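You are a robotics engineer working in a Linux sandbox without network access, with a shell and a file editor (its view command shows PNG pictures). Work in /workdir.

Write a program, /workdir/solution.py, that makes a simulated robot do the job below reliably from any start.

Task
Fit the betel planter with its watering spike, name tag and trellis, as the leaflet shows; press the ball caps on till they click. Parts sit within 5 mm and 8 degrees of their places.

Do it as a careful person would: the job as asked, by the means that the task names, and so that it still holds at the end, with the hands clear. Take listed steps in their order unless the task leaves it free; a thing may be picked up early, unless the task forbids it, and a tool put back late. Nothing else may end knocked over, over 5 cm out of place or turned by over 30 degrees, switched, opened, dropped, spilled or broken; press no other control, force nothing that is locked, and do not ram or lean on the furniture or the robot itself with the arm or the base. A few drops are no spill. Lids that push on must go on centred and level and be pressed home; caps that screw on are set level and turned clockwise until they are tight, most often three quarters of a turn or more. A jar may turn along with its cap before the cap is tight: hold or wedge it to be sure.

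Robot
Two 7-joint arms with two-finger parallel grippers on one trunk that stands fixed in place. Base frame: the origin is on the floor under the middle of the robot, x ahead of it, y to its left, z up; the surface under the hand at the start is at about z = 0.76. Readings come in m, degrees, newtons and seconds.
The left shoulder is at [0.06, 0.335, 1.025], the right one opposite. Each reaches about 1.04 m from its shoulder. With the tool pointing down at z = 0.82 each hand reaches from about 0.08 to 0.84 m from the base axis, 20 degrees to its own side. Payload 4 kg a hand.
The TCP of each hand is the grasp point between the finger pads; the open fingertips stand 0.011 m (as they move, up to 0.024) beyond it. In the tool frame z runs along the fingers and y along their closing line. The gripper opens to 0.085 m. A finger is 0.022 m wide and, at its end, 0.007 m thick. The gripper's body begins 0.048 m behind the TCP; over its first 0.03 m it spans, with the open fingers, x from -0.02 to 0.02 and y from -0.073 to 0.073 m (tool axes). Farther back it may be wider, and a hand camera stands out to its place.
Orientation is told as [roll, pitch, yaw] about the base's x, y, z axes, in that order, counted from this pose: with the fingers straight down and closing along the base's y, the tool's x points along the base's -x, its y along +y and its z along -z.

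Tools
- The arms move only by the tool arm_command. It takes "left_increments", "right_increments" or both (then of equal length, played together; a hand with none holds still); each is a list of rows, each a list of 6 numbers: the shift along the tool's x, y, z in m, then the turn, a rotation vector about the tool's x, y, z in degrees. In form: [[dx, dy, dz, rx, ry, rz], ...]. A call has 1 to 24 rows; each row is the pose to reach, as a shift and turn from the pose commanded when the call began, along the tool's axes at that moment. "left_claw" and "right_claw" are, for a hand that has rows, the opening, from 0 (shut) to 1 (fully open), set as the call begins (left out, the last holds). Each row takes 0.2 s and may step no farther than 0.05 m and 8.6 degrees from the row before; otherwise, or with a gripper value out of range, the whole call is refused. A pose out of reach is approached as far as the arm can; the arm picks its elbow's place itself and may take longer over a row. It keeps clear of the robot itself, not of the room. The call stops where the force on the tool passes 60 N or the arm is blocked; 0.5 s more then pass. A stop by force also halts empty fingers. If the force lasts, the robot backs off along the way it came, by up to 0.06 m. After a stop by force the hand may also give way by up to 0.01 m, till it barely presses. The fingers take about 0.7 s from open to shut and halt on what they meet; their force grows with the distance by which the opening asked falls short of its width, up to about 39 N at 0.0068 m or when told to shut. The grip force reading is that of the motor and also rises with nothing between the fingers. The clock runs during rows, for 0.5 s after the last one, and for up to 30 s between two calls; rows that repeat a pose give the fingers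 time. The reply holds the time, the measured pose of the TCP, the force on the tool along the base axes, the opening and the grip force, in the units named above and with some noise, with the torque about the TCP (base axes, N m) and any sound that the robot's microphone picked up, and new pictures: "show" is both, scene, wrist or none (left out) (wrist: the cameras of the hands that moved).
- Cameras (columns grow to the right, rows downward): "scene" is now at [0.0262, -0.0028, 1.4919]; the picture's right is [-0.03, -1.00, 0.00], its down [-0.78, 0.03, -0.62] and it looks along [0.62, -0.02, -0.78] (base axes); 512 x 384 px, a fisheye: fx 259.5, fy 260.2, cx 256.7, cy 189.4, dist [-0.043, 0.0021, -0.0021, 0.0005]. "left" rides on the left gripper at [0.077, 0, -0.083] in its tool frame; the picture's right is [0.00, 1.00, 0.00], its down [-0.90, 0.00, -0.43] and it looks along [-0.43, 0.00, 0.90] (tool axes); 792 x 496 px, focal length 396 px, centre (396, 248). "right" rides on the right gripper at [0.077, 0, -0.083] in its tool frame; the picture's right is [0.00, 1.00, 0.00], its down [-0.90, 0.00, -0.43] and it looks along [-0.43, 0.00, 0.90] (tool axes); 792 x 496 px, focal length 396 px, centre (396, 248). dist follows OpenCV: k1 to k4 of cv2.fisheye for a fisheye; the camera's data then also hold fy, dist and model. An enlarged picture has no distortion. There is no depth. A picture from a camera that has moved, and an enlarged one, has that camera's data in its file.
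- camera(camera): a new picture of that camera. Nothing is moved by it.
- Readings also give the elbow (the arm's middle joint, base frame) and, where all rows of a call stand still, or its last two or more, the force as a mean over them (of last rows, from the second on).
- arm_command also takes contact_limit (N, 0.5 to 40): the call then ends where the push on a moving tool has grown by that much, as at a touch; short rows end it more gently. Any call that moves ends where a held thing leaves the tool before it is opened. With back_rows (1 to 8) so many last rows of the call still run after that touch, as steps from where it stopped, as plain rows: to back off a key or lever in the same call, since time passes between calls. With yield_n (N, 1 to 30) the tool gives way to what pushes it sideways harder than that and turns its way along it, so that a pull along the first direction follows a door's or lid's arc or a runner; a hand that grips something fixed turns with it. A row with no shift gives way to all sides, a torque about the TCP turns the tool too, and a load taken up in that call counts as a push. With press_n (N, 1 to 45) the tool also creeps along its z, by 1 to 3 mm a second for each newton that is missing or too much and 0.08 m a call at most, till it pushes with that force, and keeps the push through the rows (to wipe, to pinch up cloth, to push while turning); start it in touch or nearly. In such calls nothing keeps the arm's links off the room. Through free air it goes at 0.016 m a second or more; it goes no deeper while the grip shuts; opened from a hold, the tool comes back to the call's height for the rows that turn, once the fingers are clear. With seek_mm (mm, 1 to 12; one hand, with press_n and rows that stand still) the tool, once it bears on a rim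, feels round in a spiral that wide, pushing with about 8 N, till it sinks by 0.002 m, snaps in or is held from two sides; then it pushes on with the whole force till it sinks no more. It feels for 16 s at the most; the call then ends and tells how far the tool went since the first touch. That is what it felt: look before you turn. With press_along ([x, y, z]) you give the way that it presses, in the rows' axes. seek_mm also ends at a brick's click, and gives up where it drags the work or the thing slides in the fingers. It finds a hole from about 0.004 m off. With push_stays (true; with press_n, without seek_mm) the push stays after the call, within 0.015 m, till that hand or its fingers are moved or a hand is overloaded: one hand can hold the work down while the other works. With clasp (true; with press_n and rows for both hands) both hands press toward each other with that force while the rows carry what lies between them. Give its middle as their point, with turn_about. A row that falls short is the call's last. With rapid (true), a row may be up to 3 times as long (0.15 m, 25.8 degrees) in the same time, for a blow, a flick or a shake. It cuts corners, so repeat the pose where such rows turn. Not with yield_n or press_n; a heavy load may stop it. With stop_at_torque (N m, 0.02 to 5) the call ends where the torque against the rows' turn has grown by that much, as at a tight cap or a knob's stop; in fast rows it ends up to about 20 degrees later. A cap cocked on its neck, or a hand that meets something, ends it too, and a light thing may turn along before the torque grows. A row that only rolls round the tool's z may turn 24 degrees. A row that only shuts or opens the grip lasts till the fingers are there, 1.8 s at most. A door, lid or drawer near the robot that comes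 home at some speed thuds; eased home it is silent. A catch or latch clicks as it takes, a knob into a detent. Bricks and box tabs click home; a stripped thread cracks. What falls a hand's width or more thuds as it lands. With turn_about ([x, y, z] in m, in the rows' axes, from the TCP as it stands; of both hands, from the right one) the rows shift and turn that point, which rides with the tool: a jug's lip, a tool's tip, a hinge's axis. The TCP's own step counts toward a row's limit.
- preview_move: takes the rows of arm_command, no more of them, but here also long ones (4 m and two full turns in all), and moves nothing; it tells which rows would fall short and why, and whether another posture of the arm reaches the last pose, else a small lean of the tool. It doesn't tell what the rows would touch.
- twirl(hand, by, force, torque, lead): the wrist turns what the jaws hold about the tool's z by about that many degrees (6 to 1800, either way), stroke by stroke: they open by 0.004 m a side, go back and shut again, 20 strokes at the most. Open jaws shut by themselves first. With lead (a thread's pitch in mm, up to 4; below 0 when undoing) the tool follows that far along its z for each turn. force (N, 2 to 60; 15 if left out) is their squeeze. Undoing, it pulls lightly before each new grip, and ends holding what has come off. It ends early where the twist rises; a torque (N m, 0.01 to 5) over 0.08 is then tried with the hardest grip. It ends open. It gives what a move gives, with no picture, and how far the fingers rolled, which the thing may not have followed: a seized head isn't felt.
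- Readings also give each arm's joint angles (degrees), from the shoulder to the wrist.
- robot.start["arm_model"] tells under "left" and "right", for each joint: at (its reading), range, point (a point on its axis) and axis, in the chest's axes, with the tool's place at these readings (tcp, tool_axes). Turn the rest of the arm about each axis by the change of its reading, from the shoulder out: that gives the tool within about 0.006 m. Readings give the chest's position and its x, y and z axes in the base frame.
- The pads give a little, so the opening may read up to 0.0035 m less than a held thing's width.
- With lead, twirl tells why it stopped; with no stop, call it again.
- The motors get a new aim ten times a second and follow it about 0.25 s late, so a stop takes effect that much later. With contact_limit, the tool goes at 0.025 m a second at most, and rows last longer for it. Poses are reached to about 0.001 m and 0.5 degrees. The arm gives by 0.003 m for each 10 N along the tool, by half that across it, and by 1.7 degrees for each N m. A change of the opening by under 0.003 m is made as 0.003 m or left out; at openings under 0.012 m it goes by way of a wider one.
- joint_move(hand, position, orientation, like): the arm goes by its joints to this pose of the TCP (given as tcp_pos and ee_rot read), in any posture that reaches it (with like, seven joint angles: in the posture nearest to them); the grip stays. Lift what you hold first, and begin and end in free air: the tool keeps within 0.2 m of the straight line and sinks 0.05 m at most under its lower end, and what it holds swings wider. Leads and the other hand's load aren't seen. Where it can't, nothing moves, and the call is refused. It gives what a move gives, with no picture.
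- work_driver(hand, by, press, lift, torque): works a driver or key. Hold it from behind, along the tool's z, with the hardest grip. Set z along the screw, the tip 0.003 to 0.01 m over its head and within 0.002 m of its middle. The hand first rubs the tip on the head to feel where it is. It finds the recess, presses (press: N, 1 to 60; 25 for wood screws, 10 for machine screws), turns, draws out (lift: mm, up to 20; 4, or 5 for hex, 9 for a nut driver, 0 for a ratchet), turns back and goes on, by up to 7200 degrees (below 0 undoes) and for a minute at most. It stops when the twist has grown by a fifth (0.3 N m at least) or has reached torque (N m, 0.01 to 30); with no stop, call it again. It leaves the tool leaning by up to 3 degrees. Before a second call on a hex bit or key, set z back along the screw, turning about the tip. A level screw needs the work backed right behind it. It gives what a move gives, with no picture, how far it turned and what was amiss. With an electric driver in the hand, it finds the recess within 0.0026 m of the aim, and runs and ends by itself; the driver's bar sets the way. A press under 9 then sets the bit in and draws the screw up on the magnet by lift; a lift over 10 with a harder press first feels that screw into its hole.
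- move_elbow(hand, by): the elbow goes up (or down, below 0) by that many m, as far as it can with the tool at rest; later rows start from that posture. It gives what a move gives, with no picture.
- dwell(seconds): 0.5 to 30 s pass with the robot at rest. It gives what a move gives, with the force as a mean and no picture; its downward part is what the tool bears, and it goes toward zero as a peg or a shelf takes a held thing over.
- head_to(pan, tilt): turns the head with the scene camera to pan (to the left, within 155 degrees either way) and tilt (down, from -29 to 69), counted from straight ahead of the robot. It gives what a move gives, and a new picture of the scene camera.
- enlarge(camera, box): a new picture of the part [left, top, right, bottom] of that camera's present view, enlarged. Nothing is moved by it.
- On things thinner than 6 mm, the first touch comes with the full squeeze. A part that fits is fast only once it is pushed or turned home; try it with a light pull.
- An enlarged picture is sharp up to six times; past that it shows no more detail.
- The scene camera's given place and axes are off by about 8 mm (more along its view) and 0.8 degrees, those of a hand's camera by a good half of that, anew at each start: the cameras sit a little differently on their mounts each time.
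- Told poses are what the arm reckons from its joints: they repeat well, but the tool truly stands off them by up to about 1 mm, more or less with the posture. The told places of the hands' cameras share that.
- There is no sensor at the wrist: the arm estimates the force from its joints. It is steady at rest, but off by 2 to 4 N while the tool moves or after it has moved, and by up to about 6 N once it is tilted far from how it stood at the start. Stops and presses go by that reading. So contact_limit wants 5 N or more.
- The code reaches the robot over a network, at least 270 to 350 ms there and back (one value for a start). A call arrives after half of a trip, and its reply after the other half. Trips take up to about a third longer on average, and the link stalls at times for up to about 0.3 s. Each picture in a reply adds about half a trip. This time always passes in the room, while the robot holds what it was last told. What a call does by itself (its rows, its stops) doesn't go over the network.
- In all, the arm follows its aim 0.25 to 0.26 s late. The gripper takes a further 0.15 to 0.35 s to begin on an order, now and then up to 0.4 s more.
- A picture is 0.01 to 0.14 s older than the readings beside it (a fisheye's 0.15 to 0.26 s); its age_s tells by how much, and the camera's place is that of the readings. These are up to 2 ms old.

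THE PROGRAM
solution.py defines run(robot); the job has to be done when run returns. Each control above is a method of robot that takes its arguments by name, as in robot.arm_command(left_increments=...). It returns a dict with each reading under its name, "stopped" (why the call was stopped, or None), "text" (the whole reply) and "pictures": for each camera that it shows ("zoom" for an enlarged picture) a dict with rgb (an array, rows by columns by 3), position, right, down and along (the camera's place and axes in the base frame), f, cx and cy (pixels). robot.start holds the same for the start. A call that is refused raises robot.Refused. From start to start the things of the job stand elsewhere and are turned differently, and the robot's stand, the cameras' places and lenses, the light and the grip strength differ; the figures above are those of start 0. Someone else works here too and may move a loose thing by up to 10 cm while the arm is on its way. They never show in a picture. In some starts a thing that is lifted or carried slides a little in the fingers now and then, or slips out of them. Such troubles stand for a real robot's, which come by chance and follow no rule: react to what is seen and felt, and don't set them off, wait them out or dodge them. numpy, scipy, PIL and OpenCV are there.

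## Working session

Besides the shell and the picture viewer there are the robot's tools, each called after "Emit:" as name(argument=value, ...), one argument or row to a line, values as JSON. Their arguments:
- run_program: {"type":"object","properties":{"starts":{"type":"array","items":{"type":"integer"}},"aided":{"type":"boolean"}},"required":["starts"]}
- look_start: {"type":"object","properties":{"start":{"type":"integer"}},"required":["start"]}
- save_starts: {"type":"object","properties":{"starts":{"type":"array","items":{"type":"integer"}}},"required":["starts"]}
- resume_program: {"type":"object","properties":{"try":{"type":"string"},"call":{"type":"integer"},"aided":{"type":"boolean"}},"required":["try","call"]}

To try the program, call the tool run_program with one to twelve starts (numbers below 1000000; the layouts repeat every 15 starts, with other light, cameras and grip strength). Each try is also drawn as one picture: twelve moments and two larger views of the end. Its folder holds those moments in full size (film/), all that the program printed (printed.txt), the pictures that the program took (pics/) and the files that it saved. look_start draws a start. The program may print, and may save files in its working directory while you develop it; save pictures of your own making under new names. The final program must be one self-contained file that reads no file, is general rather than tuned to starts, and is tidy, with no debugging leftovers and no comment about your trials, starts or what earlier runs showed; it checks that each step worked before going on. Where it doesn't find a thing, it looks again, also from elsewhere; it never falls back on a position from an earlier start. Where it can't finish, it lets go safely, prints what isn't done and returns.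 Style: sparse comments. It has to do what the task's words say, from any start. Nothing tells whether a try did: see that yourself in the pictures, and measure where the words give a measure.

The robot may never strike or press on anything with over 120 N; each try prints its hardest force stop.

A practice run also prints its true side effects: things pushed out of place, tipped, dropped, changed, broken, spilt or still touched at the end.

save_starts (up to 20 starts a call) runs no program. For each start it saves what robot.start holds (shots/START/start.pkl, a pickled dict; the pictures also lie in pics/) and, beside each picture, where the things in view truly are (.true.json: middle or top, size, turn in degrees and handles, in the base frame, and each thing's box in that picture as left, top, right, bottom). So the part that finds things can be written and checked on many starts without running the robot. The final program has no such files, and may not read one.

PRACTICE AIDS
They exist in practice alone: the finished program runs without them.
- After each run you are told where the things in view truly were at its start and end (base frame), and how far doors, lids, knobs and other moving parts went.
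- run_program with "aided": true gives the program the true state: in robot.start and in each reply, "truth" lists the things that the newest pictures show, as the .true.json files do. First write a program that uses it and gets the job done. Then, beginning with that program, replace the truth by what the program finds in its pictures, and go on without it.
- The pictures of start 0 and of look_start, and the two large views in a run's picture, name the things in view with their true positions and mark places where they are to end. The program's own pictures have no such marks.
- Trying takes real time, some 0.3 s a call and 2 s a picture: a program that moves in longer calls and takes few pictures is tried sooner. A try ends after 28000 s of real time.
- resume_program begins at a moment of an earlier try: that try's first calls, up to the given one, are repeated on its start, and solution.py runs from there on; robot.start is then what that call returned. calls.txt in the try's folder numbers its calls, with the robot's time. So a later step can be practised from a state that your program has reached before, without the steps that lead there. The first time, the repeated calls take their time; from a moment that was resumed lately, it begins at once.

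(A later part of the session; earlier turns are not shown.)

```bash
cd /workdir && sed -n 1,420p src/e_job.py
```

```text
# ---------------------------------------------------------------- the table


class World:
    """What is known of the table. keep_out holds spaces that the arms avoid but that hide nothing."""

    def __init__(self):
        self.table, self.cloth = 0.76, None
        self.fixed, self.loose, self.mounted = {}, [], []
        self.keep_out = {'unknown': Thing('unknown', frame((0.38, 0, self.table)))}

    @property
    def solids(self):
        return [*self.fixed.values(), *self.loose, *self.mounted]

    @property
    def things(self):
        return [*self.solids, *self.keep_out.values()]

    @contextlib.contextmanager
    def keeping_out(self, thing):
        """Has the arms avoid a thing that may or may not be there."""
        self.keep_out[thing] = thing
        try:
            yield thing
        finally:
            del self.keep_out[thing]

    def room(self, hands, balls, ignoring=None):
        things = [thing for thing in self.things if thing is not ignoring]
        return clearance(apply(hands, balls[:, :3]), balls[:, 3], things, self.table).min(-1)

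    def put_planter(self, pose):
        if 'planter' not in self.fixed:
            self.fixed.update(planter=Thing('planter', pose), plant=Thing('plant', pose))
        change = pose @ inv(self.fixed['planter'].pose)
        for thing in (self.fixed['planter'], self.fixed['plant'], *self.mounted):
            thing.pose = change @ thing.pose

    def find(self, kind, views, count=1):
        levels = [self.table + {'planter': 0, 'rack': 0, 'rung': 14}.get(kind, 5) * MM]
        others = [thing for thing in self.solids if kind in PARTS or thing.kind != kind]
        if kind == 'planter':
            others = self.loose
        found = find(kind, views, others, self.table, levels, count, lambda p: 0.33 < p[0] < 1 and abs(p[1]) < 0.85)
        if kind in PARTS and len(found) < count:
            planter = self.fixed['planter']
            found += find(kind, views, others + found, self.table, [self.table + 78 * MM], count - len(found),
                          lambda p: norm(p - planter.centre) < 0.14)
        log('find', kind, *[f'{t.support:.2f} {(t.centre / MM).round(1)} t{np.arccos(t.pose[2, 2].clip(-1, 1)) / DEG:.0f}' for t in found])  #dev
        return found

    def count(self, kind):
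        return sum(part.kind == kind and part.sure for part in self.loose + self.mounted)

    def gone(self, thing, views):
        """True if the views should show the thing and do not, or if it was only a guess."""
        if sum(len(view.outline(thing, self.solids)[0]) for view in views) < 40:
            return False
        others = [other for other in self.solids if other is not thing]
        support = fit(Thing(thing.kind, thing.pose), views, others, (2, 2, 2, 1, 1, 2), reach=3 * MM)
        if support < 0.55: log('gone?', thing.kind, support)  #dev
        return support < 0.45 or not thing.sure

    def take_stock(self, views, in_hand=None):
        """Checks the things that the views should show, and looks in them for those that are missing."""
        if 'planter' not in self.fixed or self.gone(self.fixed['planter'], views):
            for planter in self.find('planter', views):
                self.put_planter(planter.pose)
        if 'planter' not in self.fixed:
            return
        if 'rack' not in self.fixed or self.gone(self.fixed['rack'], views):
            self.fixed.update(('rack', rack) for rack in self.find('rack', views))
        self.loose = [part for part in self.loose if not self.gone(part, views)]
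        for kind, count in PARTS.items():
            missing = count - self.count(kind) - (kind == in_hand)
            if missing > 0:
                self.loose += self.find(kind, views, missing)
        canes = [[part.pose[:3, 3] for part in self.loose if part.kind == kind and part.pose[2, 2] > 0.98]
                 for kind in ('long cane', 'short cane')]
        if len(canes[0]) == len(canes[1]) == 2:
            back, front = np.mean(canes, 1)
            heading = spin(np.arctan2(*(back - front)[1::-1]) / DEG - 90)
            self.fixed['stand'] = Thing('stand', frame((*(back + front)[:2] / 2, self.table)) @ heading
                                        @ offset(*-np.mean(STAND_PEGS, 0)))

    def on_brink(self, part):
        """True for a part that lies on the cane board, so near its edge that a jolt would roll it off."""
        if 'stand' not in self.fixed:
            return False
        x, y, z = np.abs(apply(inv(self.fixed['stand'].pose), part.centre)) / MM
        return z > 15 and -8 < max(x - 150, y - 110) < 3

    def free_ground(self, P, margin):
        """True if the ground is level and free at the points P and that far round them."""
        P = P[:, None] + margin * np.array([spin(a)[:3, 0] * r / 4 for a in range(0, 360, 30) for r in range(1, 5)])
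        return (self.cloth.at(self.cloth.bare, P).min() > 0.03
                and clearance(P - 2 * MM * UP, 0, self.solids, self.table).max() < 0
                and clearance(P + 6 * MM * UP, 0, self.things, self.table).min() > 5 * MM)

    def freeing_pushes(self, part):
        """(room won, place, shift) for pushes at an end of a part on the table; its other end is taken to lag."""
        P, others = part.surface, [thing for thing in self.things if thing is not part]
        axis = np.r_[np.linalg.svd(np.cov(P[:, :2].T))[2][0], 0]
        for inward, heading, length in itertools.product((axis, -axis), range(0, 360, 20), (0.04, 0.07)):
            along, end = spin(heading)[:3, 0], P[P @ inward < (P @ inward).min() + 12 * MM]
            rear = end[end @ along < (end @ along).min() + 3 * MM].mean(0)
            swing = np.clip(cross(along, inward)[2] * length / np.ptp(P @ inward), -1, 1) / DEG
            Q = np.array([apply(frame(rear + s * length * along) @ spin(s * swing), P - rear) for s in np.arange(6) / 5])
            room = np.minimum(clearance(Q, 0, others, 0), self.cloth.at(self.cloth.bare, Q) - Cloth.RIM).clip(max=0.03)
            won = room[-1].mean() - room[0].mean()
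            if along @ inward > -0.1 and won > 4 * MM and room.min() > room[0].min() - 6 * MM:
                yield won, rear, length * along

    def laybys(self, part, by_faces=False):
        """Some places to lay the part down at: the rails for a rung, then the roomy and near ones."""
        if part.kind == 'rung' and 'rack' in self.fixed:
            others = [other for other in self.loose if other is not part]
            rails = [self.fixed['rack'].pose @ offset(0, y, 19.5) @ turned for y in (-10, -70) for turned in turns('rung')]
            yield Layby([pose for pose in rails if clearance(Thing('rung', pose).surface, 0, others, 0).min() > 0.015])
        grid = itertools.product(np.arange(0.49, 0.78, 0.03), np.arange(-0.6, 0.61, 0.03), (0, 8 * MM))
        spots = sorted(np.array(list(grid)) + self.table * UP, key=lambda spot: norm(spot - part.centre))
        for margin in (0.05, 0.03, 0.015):
            choices = ([pose for pose in lying_poses(part.kind, spot, by_faces)
                        if self.free_ground(Thing(part.kind, pose).surface[::7] * (1, 1, 0) + spot * UP, margin)]
                       for spot in spots if self.free_ground(spot[None], margin))
            yield from map(Layby, itertools.islice(filter(None, choices), 0, 13, 6))


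class Seat:
    """A part's place: depth under the mouths, which are (thing, point on it in mm).

    The part is let go at one of the heights shy above its place; the tag slides home where the leaves bar the hand.
    """

    def __init__(self, kind, depth, *mouths):
        self.kind, self.depth, self.mouths = kind, depth * MM, mouths
        heights = {'tag': [-1, 12, 20, 26], 'spike': [-1, 14], 'cap': [1.5]}.get(kind, [-1])
        self.shy = MM * np.array([height for height in heights if height < 0.65 * depth])
        self.part, self.clicked = Thing(kind, self.pose), False

    @property
    def entries(self):
        return np.array([apply(thing.pose, np.array(point) * MM) for thing, point in self.mouths])

    @property
    def pose(self):
        entries = self.entries
        along = entries[1] - entries[0] if len(entries) == 2 else self.mouths[0][0].pose[:3, 0]
        return frame(entries.mean(0) - UP * self.depth) @ spin(np.arctan2(along[1], along[0]) / DEG)

    @property
    def poses(self):
        return self.pose @ turns(self.kind)

    def misfit(self, pose):
        """How far a part in that pose is above its place and beside it, at its worst foot."""
        feet = apply(pose, [(x * MM, 0, 0) for x in (PEGS if self.kind == 'rung' else [0])])
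        d = feet[:, None] - (self.entries - UP * self.depth)
        return d[..., 2].mean(1).max(), norm(d[..., :2]).min(1).max()


class Layby:
    """Poses in which a part may be laid down, to be taken again."""

    depth, shy = 0.0, np.zeros(1)

    def __init__(self, poses):
        self.poses = np.reshape(poses, (-1, 4, 4))


def lying_poses(kind, spot, by_faces):
    """The ways to lay a part down at a spot; a flat part that is held by its faces is set down so that it tips over."""
    tilt, roll = {'spike': 73, 'cap': 96}.get(kind, 90), 30 if by_faces else 90
    attitudes = {'tag': [(roll, 0), (-roll, 0)], 'rung': [(0, 0), (55, 0), (-55, 0)]}.get(kind, [(0, tilt), (0, -tilt)])
    shape = SHAPES[kind]
    for R in (resting_axes(*attitude, yaw) for attitude in attitudes for yaw in range(0, 360, 30)):
        yield frame(spot + UP * (1.5 * MM + shape.height(R)), R) @ frame(-shape.centre)


# ---------------------------------------------------------------- the job

# Per kind, the ways to grip it: the place between the pads (closing along its y), the width in mm, and a cost.
GRIPS = {
    'spike': [(offset(z=56), 36, 0), (offset(z=21), 15.6, 3)],
    'tag': [(offset(x, 0, 68 + abs(x) / 3), 4, abs(x) / 20) for x in (0, -10, 10, -18, 18)]
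           + [(offset(z=68) @ spin(90), 46, 5)],
    'long cane': [(offset(z=99), 17, 0), (offset(z=60), 17, 2)],
    'short cane': [(offset(z=60), 17, 0)],
    'rung': [(offset(x, 0, 4), 22, abs(x) / 25) for x in (0, -40, 40)],
    'cap': [(offset(z=20.5), 22.6, 0)],
}
# More ways, good only for getting a part out of an awkward place.
SPARE_GRIPS = {
    'spike': [],
    'tag': [(offset(z=z) @ spin(90), 12, 6) for z in (14, 38)],
    'long cane': [(offset(z=z), 17, 3) for z in (8, 30, 80)] + [(offset(z=134), 9, 4)],
    'short cane': [(offset(z=z), 17, 3) for z in (8, 32)] + [(offset(z=83), 9, 4)],
    'rung': [(offset(x, 0, 4), 22, 3) for x in (-88, -64, 64, 88)]
            + [(offset(x, 0, 4) @ spin(90, EX), 8, 5) for x in (-50, 0, 50)],
    'cap': [(offset(z=6), 17, 3), (offset(z=15.5) @ spin(90, EX), 31, 3)],
}
# How far in mm the fingertips reach past that place, how far it lies off the pads' middle, and a cost.
BITES = [(12, 0, 0), (8, 0, 0.3), (6, 5, 0.7), (6, -5, 0.7), (5, 0, 1), (2.5, 0, 2.5), (2, 6, 3), (2, -6, 3),
         (0, 0, 4), (0, 10, 4), (0, -10, 4)]
OPEN_TO_TAKE, OPEN_TO_LEAVE, LIFT = 14 * MM, 8 * MM, 55 * MM
EASY = 11  # a plan that costs more is cramped or has gone wrong before

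Plan = collections.namedtuple('Plan', 'arm part pose hand width q goal')
Placing = collections.namedtuple('Placing', 'pose shy q')


def grasps(kind, spare):
    """(cost, the hand's pose on the part, the width between the pads)."""
    grips = GRIPS[kind] + SPARE_GRIPS[kind] * spare
    for (place, width, cost), tilt, (past, off, shallow) in itertools.product(grips, range(-180, 180, 10), BITES):
        # The pads have to reach past a round part's axis, at a pinch only with one corner.
        corner = past * abs(np.sin(tilt * DEG)) + (11 - abs(off)) * abs(np.cos(tilt * DEG))
        if past > 4 or not SHAPES[kind].round.all() or (spare and corner > 3.5):
            hidden_foot = 'cane' in kind and 28 < tilt < 58
            hand = place @ hand_pose((0, 0, 0), 0, tilt) @ offset(off, 0, past - finger_reach(width * MM) / MM)
            yield cost + shallow + hidden_foot + abs(tilt - 5) / 35, hand, width * MM


def nudges(kind):
    """Shifts with which a part is lowered till it finds its opening, the likeliest first."""
    grid = np.array(list(itertools.product(range(-4, 5), repeat=2)))
    if kind != 'tag':
        return [offset(2 * x, 2 * y) for x, y in grid[np.argsort(norm(grid * (1, 1.9)))[:17]]]
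    # The tag shows only its edge in the hand, so it may have tipped between the pads unseen.
    return [offset(0, y, 70) @ spin(3.5 * x, EY) @ offset(z=-70) for x, y in grid[np.argsort(norm(grid * (1.15, 1)))[:33]]]


class Job:
    def __init__(self, robot):
        self.world = World()
        self.left, self.right = self.arms = [Arm(robot, name, self.world) for name in ('left', 'right')]
        self.arm, self.seats, self.doubt, self.misses = self.right, [], None, []

    # ------------------------------------------------------------ looking

    def park(self):
        side = self.arm.chain.side
        if not self.arm.visit([hand_pose((0.3, 0.58 * side, self.world.table + 0.34), 55 * side, 5)]):
            raise NoWay(f'the {self.arm.name} arm cannot be moved aside')

    def use(self, arm):
        if arm is not self.arm:
            self.park()
            self.arm = arm

    def best_arm(self, ways, room, penalty):
        """The arm, the way and the posture that cost least; None if neither arm can work along any of the ways."""
        options = []
        for arm in self.arms:
            cost, q = arm.postures(ways, room)
            cost += penalty + 0.3 * np.abs(q - arm.q).max(1) + (arm is not self.arm)
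            options.append((cost.min(), arm, ways[cost.argmin()], q[cost.argmin()]))
        cost, *best = min(options, key=lambda option: option[0])
        log('BEST', best[0].name, cost, best[1][0, :3, 2])  #dev
        self.cost = cost  #dev
        return best if np.isfinite(cost) else None

    def tour(self, arm):
        self.use(arm)
        arm.jaws(FULLY_OPEN)
        side, views = arm.chain.side, []
        for x, y, z, heading, tilt in ((0.52, 0.47, 0.33, 70, 5), (0.62, 0.42, 0.33, 0, 25), (0.55, 0.28, 0.3, -15, 55),
                                       (0.62, 0.1, 0.33, 0, 25), (0.6, 0.2, 0.3, -80, 5)):
            goals = [hand_pose((x, y * side, self.world.table + z + up), heading * side, tilt) for up in (0, 0.07, 0.13)]
            if arm.visit(goals, np.arange(3)):
                views.append(arm.look())
        return views

    def survey(self):
        world, views = self.world, []
        for arm in self.arms:
            views += self.tour(arm)
            arm.camera.white = white_balance([view for view in views if view.camera is arm.camera])
        pairs = common_marks(views)
        world.table = calibrate([arm.camera for arm in self.arms], pairs, world.table)
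        world.take_stock(views)
        for y in (0, 0.25, -0.25):
            if 'planter' not in world.fixed:
                world.take_stock(self.look_at(np.array([0.68, y, world.table]), 0.45))
        if 'planter' not in world.fixed:
            raise Failed('the planter is not to be seen')
        world.cloth = Cloth(views, world.table, world.fixed.values())
        world.fixed.update(enumerate(world.cloth.dishes(views)))
        planter = world.fixed['planter'].pose[:3, 3]
        leaflet = leaflet_pose(pairs, world.table, planter[0] + 0.12)
        if leaflet is None:
            leaflet = frame(planter + 0.16 * EX) @ spin(25, EY)
        log('leaflet', leaflet[:3, 3], leaflet[:3, 0])  #dev
        world.keep_out = {'leaflet': Thing('leaflet', leaflet),
                          'clutter': Thing('clutter', frame((max(leaflet[0, 3] + 0.12, 0.95), 0, world.table)))}
        log('dishes', *[f'{t.centre} {t.shape.radius}' for t in world.things if t.kind == 'dish'])  #dev

    def look_at(self, point, distance, slant=0):
        """Pictures of a point from three sides: from above, or with slant more from the side."""
        arm, views = self.arm, []
        if not arm.hold and arm.gap < 0.04:
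            arm.jaws(0.05)
        towards = np.arctan2(point[1] - 0.33 * arm.chain.side, point[0]) / DEG
        for heading, tilt in ((-30, 40), (0, 12), (30, 40)):
            goals, penalty = [], []
            for turned, tilted, farther in itertools.product((0, -25, 25), (0, 15, 30), (0, 0.08, 0.16)):
                hand = hand_pose(point, towards + heading + turned, tilt + abs(slant - tilted))
                camera = hand @ arm.camera.on_hand
                goals.append(shifted(hand, point - camera[:3, 3] - (distance + farther) * camera[:3, 2]))
                penalty.append(abs(turned) / 25 + tilted / 15 + farther / 0.08)
            if arm.visit(goals, np.array(penalty)):
                views.append(arm.look())
        return views

    def sights(self, marks, hover, q):
        """For each (thing, point), a pose left and one right of hover from which the camera sees it well."""
        arm, side, chosen = self.arm, hover[:3, 1], []
        shifts = np.array([s * side + ahead * cross(side, UP) + up * UP for s in (-0.06, -0.035, 0.035, 0.06)
                           for ahead in np.arange(-0.16, 0.13, 0.04) for up in (0, 0.04, 0.08)])
        way = np.stack([shifted(np.tile(hover, (len(shifts), 1, 1)), shifts * s) for s in (1, 0.8, 0.6, 0.4, 0.2)], 1)
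        room = self.world.room(way, arm.balls)
        postures, spare = arm.chain.solve(way[:, 0], np.tile(q, (len(way), 1)), 12, 0.2)
        usable = np.flatnonzero((room.min(1) > 2 * MM) & (room[:, 0] > 6 * MM) & (spare > 3))
        for thing, point in marks:
            worth = np.zeros(len(shifts))
            for i in usable:
                view = arm.view_from(way[i, 0])
                view.fingers[:, 3] += 3 * MM
                P = view.outline(thing, self.world.solids, [GREEN, WOOD] if arm.hold else None)[0]
                worth[i] = (norm(P - point) < 0.022).sum() / (1 + (norm(shifts[i]) / (0.14 if arm.hold else 0.07)) ** 2)
            for half in np.split(np.arange(len(shifts)), 2):
                if worth[half].max() > 3:
                    chosen.append(half[worth[half].argmax()])
        log('sights', *[(shifts[i] / MM).round() for i in chosen])  #dev
        return [(way[i, 0], postures[i]) for i in dict.fromkeys(chosen)] or [(hover, q)]

    def look_round(self, marks, hover, q):
        """Goes toward hover and takes pictures of the marks from beside it."""
        arm, views = self.arm, []
        for pose, posture in self.sights(marks, hover, arm.posture(hover, q)):
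            if views:
                arm.move(hover, pose)
            else:
                arm.travel(pose, posture)
            views.append(arm.look())
        return views

    def look_held(self):
        """Renews where the held part's foot points; it may have sunk and tipped between the pads."""
        hold, view, solids = self.arm.hold, self.arm.look(), self.world.solids
        view.held, taken, side = [], view.hand @ hold.anchor, view.hand[:3, 1]
        ahead = unit(cross(side, UP))
        pads = frame(apply(view.hand, 12 * MM * UP), np.stack([ahead, side, cross(ahead, side)], 1))

        def fitted(slide, slack):
            part = Thing(hold.kind, pads @ slide @ inv(pads) @ taken)
            support = fit(part, [view], solids, slack, 3 * MM, pivot=pads)
            log('in hand', support, (part.pose - taken)[:3, 3] @ pads[:3, :3] / MM, rotvec(part.pose[:3, :3] @ taken[:3, :3].T) @ pads[:3, :3] / DEG)  #dev
            return support * len(np.unique(view.project(view.outline(part, solids)[0]) // 4, axis=0)), part.pose

        proof, pose = fitted(np.eye(4), (0.2, 1.5, 0.2, 0.7, 0.2, 0.7))
        # A cap lies in the fingers' shadow: its outline cannot tell a slide.
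        if hold.kind != 'cap':
            better, slid = max((fitted(offset(z=-4) @ spin(tipped, EY), (0.3, 1.5, 2, 0.7, 1.5, 0.7))
                                for tipped in (0, -3, 3)), key=lambda found: found[0])
            if better > 1.13 * proof:
                log('SLID', better / max(proof, 1), (slid - taken)[:3, 3] @ pads[:3, :3] / MM, rotvec(slid[:3, :3] @ taken[:3, :3].T) @ pads[:3, :3] / DEG)  #dev
                pose = slid
        shot(view, [Thing(hold.kind, pose)], solids, 'held', anchor=hold.anchor)  #dev
        hold.grip = inv(view.hand) @ shifted(pose, UP * (taken - pose)[2, 3])

    def check(self, seat, views):
        """Looks for the part at its seat; True if it sits there. One that is hung up there counts as loose."""
        world, found, place = self.world, [], Thing(seat.kind, seat.pose).centre
        proof = 0.4 if seat.part in world.mounted else 0.7 if seat.kind == 'tag' else 0.5
        world.mounted = [part for part in world.mounted if part is not seat.part]
        world.loose = [part for part in world.loose if part.kind != seat.kind or norm(part.centre - place) > 0.05]
        for high in np.arange(0, seat.depth + 5 * MM, 9 * MM):
            part = Thing(seat.kind, shifted(seat.pose, UP * high))
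            fit(part, views, world.solids, (2, 2, 3, 2, 2, 2))
            found.append((fit(part, views, world.solids, (1, 1, 1, 1, 1, 1), reach=2 * MM) - high * 2, part))
        support, part = max(found, key=lambda f: f[0])
        high, aside = seat.misfit(part.pose)
        log('SEATED', seat.kind, support, high / MM, aside / MM)  #dev
        for view in views: shot(view, [part], world.solids, 'seated')  #dev
        if support > proof and -8 * MM < high < 5 * MM and aside < 4.5 * MM:
            seat.part.pose = seat.pose
            world.mounted.append(seat.part)
            return True
        if support > 0.3 and len(views) > 1 and refine(part, views, world.solids) > 0.5:
            world.loose.append(part)
        seat.clicked = False
        return False

    def clear_up(self, seat):
        """Looks again where something was not as expected, and everywhere if a part is still missing."""
        world, doubt, hold = self.world, self.doubt, self.arm.hold
        with world.keeping_out(Thing(seat.kind, seat.pose)) as seated:
            if doubt is not None and norm((doubt - seated.centre)[:2]) < 0.15 and not hold:
                self.check(seat, self.look_at(seated.centre, 0.3, 30))
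            if doubt is not None and seat.part not in world.mounted:
                world.take_stock(self.look_at(np.r_[doubt[:2], world.table + 0.03], 0.38), hold and hold.kind)
            self.doubt = None
            for arm in sorted(self.arms, key=lambda arm: arm is not self.arm):
                if not hold and seat.part not in world.mounted and world.count(seat.kind) < PARTS[seat.kind]:
                    world.take_stock(self.tour(arm))

    # ------------------------------------------------------------ taking

    def placings(self, arm, target, grip, width, part=None, leeway=0.0):
        """Cost and posture for putting a part into each pose of the target, for each height of letting go."""
        seated, ups = target.poses @ inv(grip), target.depth + np.array([0.005, 0.02])
        way = np.vstack([np.concatenate([ways(shifted(seated, UP * shy), (0, 0.02, 0.05), ((target.depth - shy) / 2,)),
                                         ways(seated, (), ups)], 1) for shy in target.shy])
        near, room = arm.chain.within_reach(way).all(1), np.zeros(len(way))
        room[near] = self.world.room(way[near], hand_balls(width, width + OPEN_TO_LEAVE), part).min(1) + leeway
        cost, q = arm.postures(way, room)
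        return cost + np.repeat(target.shy, len(seated)) / 0.02, q
```

```bash
cd /workdir && sed -n 420,831p src/e_job.py
```

```text
    def plan(self, part, target, limit):
        """The easiest way to take the part so that it can be put into the target; None if all cost over the limit."""
        world, best, poses = self.world, None, part.pose @ turns(part.kind)
        options = [(cost + 8 * max(-part.centre[1] * arm.chain.side, 0), arm, hand, width)
                   for cost, hand, width in grasps(part.kind, isinstance(target, Layby)) for arm in self.arms]
        for cost, arm, hand, width in sorted(options, key=lambda option: option[0]):
            if cost + 0.8 > limit:
                break
            way = ways(poses @ hand, (0, 0.015, 0.035, 0.06, 0.1), (0.025, LIFT))
            room = np.where(arm.chain.within_reach(way).all(1), world.room(way[:, 0], hand_balls(width), part), -1)
            free = room > BRUSH
            if free.any():
                room[free] = np.minimum(room[free], world.room(way[free], hand_balls(width + OPEN_TO_TAKE)).min(1))
            if room.max() <= BRUSH or cost + 9 * (room.max() < 0.8 * MM) > limit:
                continue
            placing, q_there = self.placings(arm, target, inv(hand), width, part)
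            if np.isinf(placing).all():
                continue
            taking, q = arm.postures(way, room)
            taking += world.cloth.risk(way[:, 0], hand_balls(width + OPEN_TO_TAKE))
            for miss in self.misses:
                apart = np.abs(way[:, 0] - miss)
                taking += (apart[:, :3, 3].max(1) < 0.02) * (1.5 + 2.5 * (apart[:, :3, :3].max((1, 2)) < 0.3))
            total = cost + (taking + 0.2 * np.abs(q - arm.q).max(1))[:, None] + placing
            total += 0.4 * np.abs(q[:, None] - q_there).max(2)
            if total.min() < limit:
                limit, (start, goal) = total.min(), divmod(total.argmin(), len(placing))
                best = Plan(arm, part, poses[start], hand, width, q[start], goal)
        if best: self.cost = limit  #dev
        return best

    def confirm(self, plan, views):
        """Renews the pose of the part that is about to be taken; it has to lie much as planned."""
        part, planned = plan.part, Thing(plan.part.kind, plan.pose)
        others = [thing for thing in self.world.solids if thing is not part]
        part.close_ups = part.close_ups[-3:] + views
        refine(part, part.close_ups, others)
        support = fit(Thing(part.kind, part.pose), views[-1:], others, (0.2,) * 6, reach=2 * MM)
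        log('before taking', support, (part.centre - planned.centre) / MM, np.arccos(part.pose[2, 2].clip(-1, 1)) / DEG)  #dev
        for view in views: shot(view, [part], others, 'take')  #dev
        if support < 0.4:
            self.world.loose.remove(part)
            self.doubt = planned.centre
            raise Failed(f'the {part.kind} is not where it was')
        part.sure |= support > 0.6
        if norm(part.centre - planned.centre) > 8 * MM or norm(part.pose[2, :3] - plan.pose[2, :3]) > 8 * DEG:
            raise Failed(f'the {part.kind} lies otherwise than was thought')

    def take(self, plan):
        arm, part, part.pose, hand, width, q, _ = plan
        log('PLAN', part.kind, self.cost, arm.name, 'tilt', np.arctan2(hand[0, 2] + hand[1, 2], -hand[2, 2]) / DEG, 'at', (hand[:3, 3] / MM).round(), 'tool', (part.pose @ hand)[:3, 2])  #dev
        self.use(arm)
        arm.jaws(width + OPEN_TO_TAKE)
        above = part.pose @ hand @ offset(z=-100)
        self.confirm(plan, self.look_round([(part, (part.pose @ hand @ offset(z=12))[:3, 3])], above, q))
        arm.move(above, part.pose @ hand @ offset(z=-55))
        self.confirm(plan, [arm.look()])
        self.world.loose.remove(part)
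        self.doubt = part.centre
        # For a flat tag the fingertips go right down to the ground.
        goal = shifted(part.pose @ hand, -1.5 * MM * UP * (np.ptp(part.surface[:, 2]) < 6 * MM))
        arm.line(goal, step=5 * MM, contact_limit=8)
        if norm((arm.pose - goal)[:3, 3]) < 3 * MM:
            arm.jaws(0)
        log('gap', arm.gap / MM, width / MM)  #dev
        # Too wide a gap means that something else was caught along with the part.
        if not width - min(3 * MM, width / 2) < arm.gap < width + MM:
            self.misses.append(goal)
            arm.jaws(width + OPEN_TO_TAKE)
            arm.line(goal @ offset(z=-80))
            raise Failed(f'the {part.kind} was not caught')
        # The jaws centre the part along their closing line.
        grip = shifted(inv(hand), (inv(arm.pose) @ part.pose - inv(hand))[:3, 3] * (1, 0, 1))
        arm.hold, self.doubt = Hold(part.kind, grip, width), None
        arm.move(shifted(goal, UP * LIFT), step=0.012)

    def detour(self, part, targets, limit):
        """A plan that takes the part to a layby from which it can go on to a target, and that layby.

        Without a limit, any layby will do in the end.
        """
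        first = None
        for layby in self.world.laybys(part):
            for _ in range(min(len(layby.poses), 6)):
                if not (plan := self.plan(part, layby, limit)):
                    break
                pose, layby.poses = layby.poses[plan.goal], np.delete(layby.poses, plan.goal, 0)
                if not targets or any(self.plan(Thing(part.kind, pose), target, limit) for target in targets):
                    return plan, Layby(pose)
                first = first or (plan, Layby(pose))
        return first if np.isinf(limit) else None

    def move_aside(self, part, targets, limit):
        """Lays the part down where it is free and easy to take; False if there is no way to."""
        detour = self.detour(part, targets, limit)
        if detour:
            self.take(detour[0])
            self.lay_down(detour[1])
        return bool(detour)

    def shoves(self, part, won, rear, push):
        """Ways for the shut fingers: down behind the part, up to it, on by push and away; their room and their cost."""
        world, balls, heading = self.world, hand_balls(0), np.arctan2(push[1], push[0]) / DEG
        hands = np.array([frame(rear) @ spin(heading) @ offset(y=beside) @ spin(lean, spin(toward)[:3, 0])
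                          @ hand_pose((0, 0, 0), turned, 0) @ offset(z=-finger_reach(0) / MM)
                          for beside, lean, toward, turned in itertools.product(
                              (0, -7, 7), (10, 22, 35), range(0, 360, 45), range(0, 360, 90))])
        low = (apply(hands, balls[:, :3])[..., 2] - balls[:, 3]).min(1)
        hands = shifted(hands, np.outer(world.table + 1.5 * MM - low, UP))
        starts = np.vstack([shifted(hands, -back * unit(push)) for back in (0.012, 0.017, 0.025)])
        clear = world.room(starts, balls) > MM
        starts, hands = starts[clear], np.tile(hands, (3, 1, 1))[clear]
        way = np.concatenate([ways(starts, (0.08, 0.05, 0.02, 0), ()), np.stack([hands, shifted(hands, push / 2)], 1),
                              ways(shifted(hands, push), (0, 0.06), ())], 1)
        B = apply(way, balls[:, :3])
        to_part = clearance(B[:, :5], balls[:, 3], [part], 0).min(2)
        room = clearance(B, balls[:, 3], [thing for thing in world.things if thing is not part], 0).min((1, 2))
        risk = world.cloth.risk(way, balls).max(1)
        room[(to_part[:, :4].min(1) < 2 * MM) | (to_part[:, 4] > -1.5 * MM) | (risk > 6)] = -1
        return way, room, risk + (to_part[:, 4].clip(-0.01) - won) / (3 * MM) + 5 * hands[:, 2, 2]

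    def shoving(self, part):
        """The best arm to push a part on the table into the open, its way and its posture; or None."""
        if part.surface[:, 2].min() > self.world.table + 4 * MM:
            return None
        options = [self.shoves(part, *push) for push in self.world.freeing_pushes(part)]
        if not options:
            return None
        way, room, penalty = map(np.concatenate, zip(*options))
        likely = np.argsort(penalty - room.clip(max=8 * MM) / (2 * MM))[:300]
        return self.best_arm(way[likely], room[likely], penalty[likely]) if len(likely) else None

    def shove(self, part):
        """Frees a part that lies too close to something for a finger to get between; False if there is no way to."""
        if not (best := self.shoving(part)):
            return False
        arm, (above, _, _, behind, touch, _, end, _), q = best
        log('SHOVE', part.kind, part.centre, behind[:3, 3], end[:3, 3], end[:3, 2])  #dev
        self.use(arm)
        arm.jaws(0)
        arm.travel(above, q)
        self.world.loose.remove(part)
        self.doubt = part.centre + (end - touch)[:3, 3] / 2
        if not arm.line(behind, step=5 * MM, contact_limit=8):
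            arm.line(touch, end, step=4 * MM, contact_limit=8)
        arm.line(arm.aim @ offset(z=-60), step=0.012)
        return True

    def fetch(self, seat):
        """Takes a part for the seat; one that lies awkwardly is only put down better."""
        world, targets = self.world, [seat]
        parts = [part for part in world.loose if part.kind == seat.kind]
        if not parts:
            raise Lost(f'no loose {seat.kind} is to be seen')
        parts.sort(key=lambda part: norm(part.centre - seat.pose[:3, 3]) - part.sure)
        # A fallen tag offers only its edges; back in its holder it can be taken by its faces.
        if seat.kind == 'tag' and parts[0].pose[2, 2] < 0.7 and 'rack' in world.fixed:
            targets.insert(0, Seat('tag', 30, (world.fixed['rack'], (*TAG_HOLDER, 38))))
        for limit in (EASY, EASY + 6, np.inf):
            if np.isinf(limit) and any(map(self.shove, parts)):
                return
            for target, part in itertools.product(targets, parts):
                if plan := self.plan(part, target, limit):
                    self.take(plan)
                    if target is not seat:
                        self.insert(target)
                        self.release()
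                    return
            if any(self.move_aside(part, targets, limit) for part in parts):
                return
        self.doubt = parts[0].centre
        raise Lost(f'the {seat.kind} cannot be reached')

    # ------------------------------------------------------------ placing

    def holding(self):
        arm = self.arm
        if arm.hold and arm.gap < arm.hold.width - min(4 * MM, arm.hold.width / 2):
            log('DROPPED', arm.gap / MM)  #dev
            arm.hold, self.doubt = None, arm.pose[:3, 3]
        return arm.hold is not None

    def release(self):
        arm = self.arm
        width, arm.hold, self.doubt = arm.hold.width, None, arm.hold.part(arm.pose).centre
        arm.jaws(width + OPEN_TO_LEAVE)
        arm.move(arm.aim @ offset(z=-50), step=0.015)

    def easiest_placing(self, target):
        """Which of the target's poses the held part is best put into, from what height, in what posture; or None."""
        arm = self.arm
        for leeway in (0, 3 * MM):
            cost, q = self.placings(arm, target, arm.hold.anchor, arm.hold.width, leeway=leeway)
            cost += 0.5 * np.abs(q - arm.q).max(1)
            if np.isfinite(cost.min()):
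                shy, pose = divmod(cost.argmin(), len(target.poses))
                return Placing(pose, target.shy[shy], q[cost.argmin()])
        return None

    def lay_down(self, *laybys):
        arm = self.arm
        for layby in itertools.chain(laybys, self.world.laybys(arm.hold.part(arm.pose), arm.hold.width < 6 * MM)):
            if len(layby.poses) and (placing := self.easiest_placing(layby)):
                goal = layby.poses[placing.pose] @ inv(arm.hold.grip)
                above = shifted(goal, 0.03 * UP)
                log('LAY DOWN', goal[:3, 3], layby.poses[placing.pose][:3, 2])  #dev
                with contextlib.suppress(NoWay):
                    arm.travel(above, arm.posture(above, placing.q))
                    arm.line(goal, step=4 * MM, contact_limit=8)
                    return self.release()
        raise NoWay(f'the {arm.hold.kind} cannot be laid down')

    def measure(self, seat, views):
        """Renews the poses of the things that bear the seat."""
        world = self.world
        for thing, _ in seat.mouths:
            seen, others = Thing(thing.kind, thing.pose), [t for t in world.solids if t is not thing]
            if thing.kind == 'planter':
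                fit(seen, views, others, (5, 5, 2, 0.2, 0.2, 3), reach=7 * MM)
                support = fit(seen, views, others, (1.5, 1.5, 1.5, 0.1, 0.1, 1), reach=2 * MM, only=[GREEN])
            else:
                fit(seen, views, others, (4, 4, 1, 1, 1, 1), reach=7 * MM)
                support = fit(seen, views, others, (1, 1, 0.5, 0.5, 0.5, 1), reach=2 * MM)
            log('measure', thing.kind, support, (seen.centre - thing.centre) / MM, rotvec(seen.pose[:3, :3] @ thing.pose[:3, :3].T) / DEG)  #dev
            for view in views: shot(view, [seen], others, 'target')  #dev
            if support < 0.3:
                self.doubt = world.fixed['planter'].centre
                raise Failed(f'the {thing.kind} is not where it was')
            if thing.kind == 'planter':
                world.put_planter(seen.pose)
            else:
                thing.pose = seen.pose

    def insert(self, seat):
        """Aims the held part at its seat and lowers it, a little aside each time that it meets a rim."""
        arm, placing = self.arm, self.easiest_placing(seat)
        if not placing:
            raise NoWay(f'the {seat.kind} cannot be brought to its place')

        def above(height, nudge=np.eye(4)):
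            if not self.holding():
                raise Failed(f'the {seat.kind} slipped out')
            return shifted(seat.poses[placing.pose] @ nudge @ inv(arm.hold.grip), UP * height)

        log('place', above(0)[:3, 2], 'shy', placing.shy / MM)  #dev
        marks, clear = [(thing, entry) for (thing, _), entry in zip(seat.mouths, seat.entries)], seat.depth + 0.012
        self.measure(seat, self.look_round(marks, above(clear + 0.006), placing.q))
        arm.move(above(clear + 0.006), above(clear))
        # A hard touch would turn the tag between the pads.
        if seat.kind == 'tag':
            step, touch = 1.5 * MM, 6
        else:
            step, touch = 4 * MM, 8
            self.look_held()
        arm.sounds = ''
        for nudge in nudges(seat.kind):
            arm.move(above(clear, nudge))
            arm.line(above(placing.shy, nudge), step=step, contact_limit=touch)
            high = (arm.pose - above(0, nudge))[2, 3]
            log('INSERT', seat.kind, (nudge[:2, 3] / MM).round(), 'high', high / MM, (arm.pose - above(0))[:2, 3] / MM, arm.reply[arm.name + '_force'])  #dev
            if high < max(0.65 * seat.depth, placing.shy + 2 * MM) or 'snap' in arm.sounds:
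                return
            clear = max(high + 5 * MM, seat.depth + 9 * MM)
            arm.move(shifted(arm.aim, UP * (clear - high)), step=0.01)
        arm.move(above(seat.depth + 0.02))
        raise Failed(f'the {seat.kind} does not go in')

    def place(self, seat):
        arm = self.arm
        self.insert(seat)
        self.release()
        seat.clicked, views = 'snap' in arm.sounds, [arm.look()]
        # Seen edge on, a fallen tag looks much like one that stands.
        if seat.kind == 'tag':
            with self.world.keeping_out(Thing('tag', seat.pose)) as tag:
                views += self.look_round([(tag, apply(tag.pose, 60 * MM * UP))], arm.aim, arm.q)
        if not self.check(seat, views):
            raise Failed(f'the {seat.kind} does not sit in its place')
        self.doubt = None

    def pressing(self, seat):
        """The best arm to press the cap, the hand's poses from the touch up, and the posture."""
        tilts, headings = np.array(list(itertools.product((0, 15, 30, 45, 60, 75), range(-180, 180, 20)))).T
        # A tilted hand sets the lower edge of its fingertips on the cap's axis, so that the cap stays level.
        hands = np.array([hand_pose(seat.pose[:3, 3] + 32.5 * MM * UP, heading, tilt)
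                          @ offset(min(tilt, 10), 0, -finger_reach(0) / MM) for tilt, heading in zip(tilts, headings)])
        way = ways(hands, (), (0, 0.02, 0.04))
        best = self.best_arm(way, self.world.room(way, hand_balls(0), seat.part).min(1), tilts / 15)
        if not best:
            raise NoWay('the cap cannot be reached from above')
        return best

    def press(self, seat):
        """Presses the cap from above with shut fingers, harder each time, till it snaps on."""
        arm, (touch, *_, hover), q = self.pressing(seat)
        self.use(arm)
        arm.jaws(0)
        cap = Thing('cap', shifted(seat.pose, 1.5 * MM * UP))
        views = self.look_round([(seat.part, seat.part.centre)], hover, q)
        self.doubt, arm.sounds = seat.pose[:3, 3], ''
        support = fit(cap, views, [t for t in self.world.solids if t is not seat.part], (3, 3, 0.5, 0.2, 0.2, 1), 6 * MM)
        log('press aim', support, (cap.pose - seat.pose)[:3, 3] / MM)  #dev
        for view in views: shot(view, [cap], [t for t in self.world.solids if t is not seat.part], 'press')  #dev
        if support < 0.3:
            raise Failed('the cap is not on its pin')
        arm.move(hover)
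        for ahead in (0, 2 * MM, -2 * MM):
            aim = shifted(touch, (cap.centre - seat.part.centre) * [1, 1, 0] + ahead * cross(touch[:3, 1], UP))
            arm.move(shifted(aim, 8 * MM * UP), shifted(aim, 3 * MM * UP), step=0.01)
            for force in (10, 16, 22, 28, 33, 39, 45):
                stopped = arm.press_down(force)
                log('press', force, (arm.pose - aim)[:3, 3] / MM, rotvec(arm.pose[:3, :3] @ aim[:3, :3].T) / DEG, arm.reply[arm.name + '_force'], stopped)  #dev
                if stopped or 'snap' in arm.sounds or norm((arm.pose - aim)[:3, 3]) > 7 * MM:
                    break
            arm.move(shifted(arm.aim, 10 * MM * UP), step=2 * MM)
            if 'snap' in arm.sounds:
                seat.clicked, self.doubt = True, None
                break
        arm.move(hover)
        if not seat.clicked:
            raise Failed('the cap did not click')

    # ------------------------------------------------------------ the whole

    def done(self, seat):
        return seat.part in self.world.mounted and (seat.clicked or seat.kind != 'cap')

    def mount(self, seat):
        world, trouble = self.world, None
        for _ in range(12):
            try:
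                if self.holding() and trouble and self.doubt is None:
                    with contextlib.suppress(NoWay):
                        self.lay_down()
                if self.doubt is not None or world.count(seat.kind) < PARTS[seat.kind]:
                    self.clear_up(seat)
                if not self.holding() and seat.part not in world.mounted:
                    trouble = self.fetch(seat)
                if self.holding():
                    self.place(seat)
                if seat.part in world.mounted and not self.done(seat):
                    self.press(seat)
            except Failed as failure:
                log('FAILED', failure)  #dev
                if isinstance(failure, Lost) and isinstance(trouble, Lost):
                    raise
                trouble = failure
            if self.done(seat):
                return
        raise trouble or Failed(f'the {seat.kind} cannot be taken the right way')

    def secure_caps(self):
        world = self.world
        for _ in range(5):
            for cap in [part for part in world.loose if part.kind == 'cap' and world.on_brink(part)][:1]:
                log('SECURE', cap.centre)  #dev
                with contextlib.suppress(Failed):
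                    if not self.move_aside(cap, (), EASY):
                        return
                if self.holding():
                    self.lay_down()
                if self.doubt is not None:
                    world.take_stock(self.look_at(np.r_[self.doubt[:2], world.table + 0.03], 0.38))
                    self.doubt = None

    def assemble(self):
        world = self.world
        self.survey()
        planter = world.fixed['planter']
        far_first = sorted(PEGS, key=lambda x: -x * planter.pose[0, 0])
        lower = [Seat('long cane', 25, (planter, (x, 0, 115))) for x in far_first]
        joints = [(seat.part, (0, 0, 143)) for seat in lower]
        upper = [Seat('short cane', 25, joint) for joint in joints]
        tips = [(seat.part, (0, 0, 89)) for seat in upper]
        self.seats = [Seat('spike', 35, (planter, (*SOCKET, 80))), Seat('tag', 40.5, (planter, (*SLOT, 80.5))),
                      *lower, Seat('rung', 33, *joints), *upper, Seat('rung', 19, *tips),
                      *(Seat('cap', 11, tip) for tip in tips)]
        for seat in self.seats:
            if seat is lower[0]:
                self.secure_caps()
            self.mount(seat)
        views = self.look_at(planter.pose[:3, 3] + 0.16 * UP, 0.42, 30)
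        for seat in self.seats:
            for view in views: shot(view, [seat.part], world.solids, 'final')  #dev
            if world.gone(seat.part, views):
                self.doubt = seat.part.centre
                self.mount(seat)

    def finish(self):
        """Puts down what is still held and takes the hand away."""
        with contextlib.suppress(Failed):
            if self.holding():
                self.lay_down()
        with contextlib.suppress(Failed):
            if self.holding():
                self.arm.line(shifted(self.arm.aim, -0.4 * UP), step=5 * MM, contact_limit=6)
                self.release()
        with contextlib.suppress(Failed):
            self.park()


def run(robot):
    robot = Logged(robot)  #dev
    job = Job(robot)
    try:
        job.assemble()
        print('DONE', robot.time)  #dev
    except Failed as failure:
        left = [seat.kind for seat in job.seats if not job.done(seat)]
        print(f'Not finished: {failure}. Not fitted: {", ".join(left) or "all parts"}.')
    job.finish()
```

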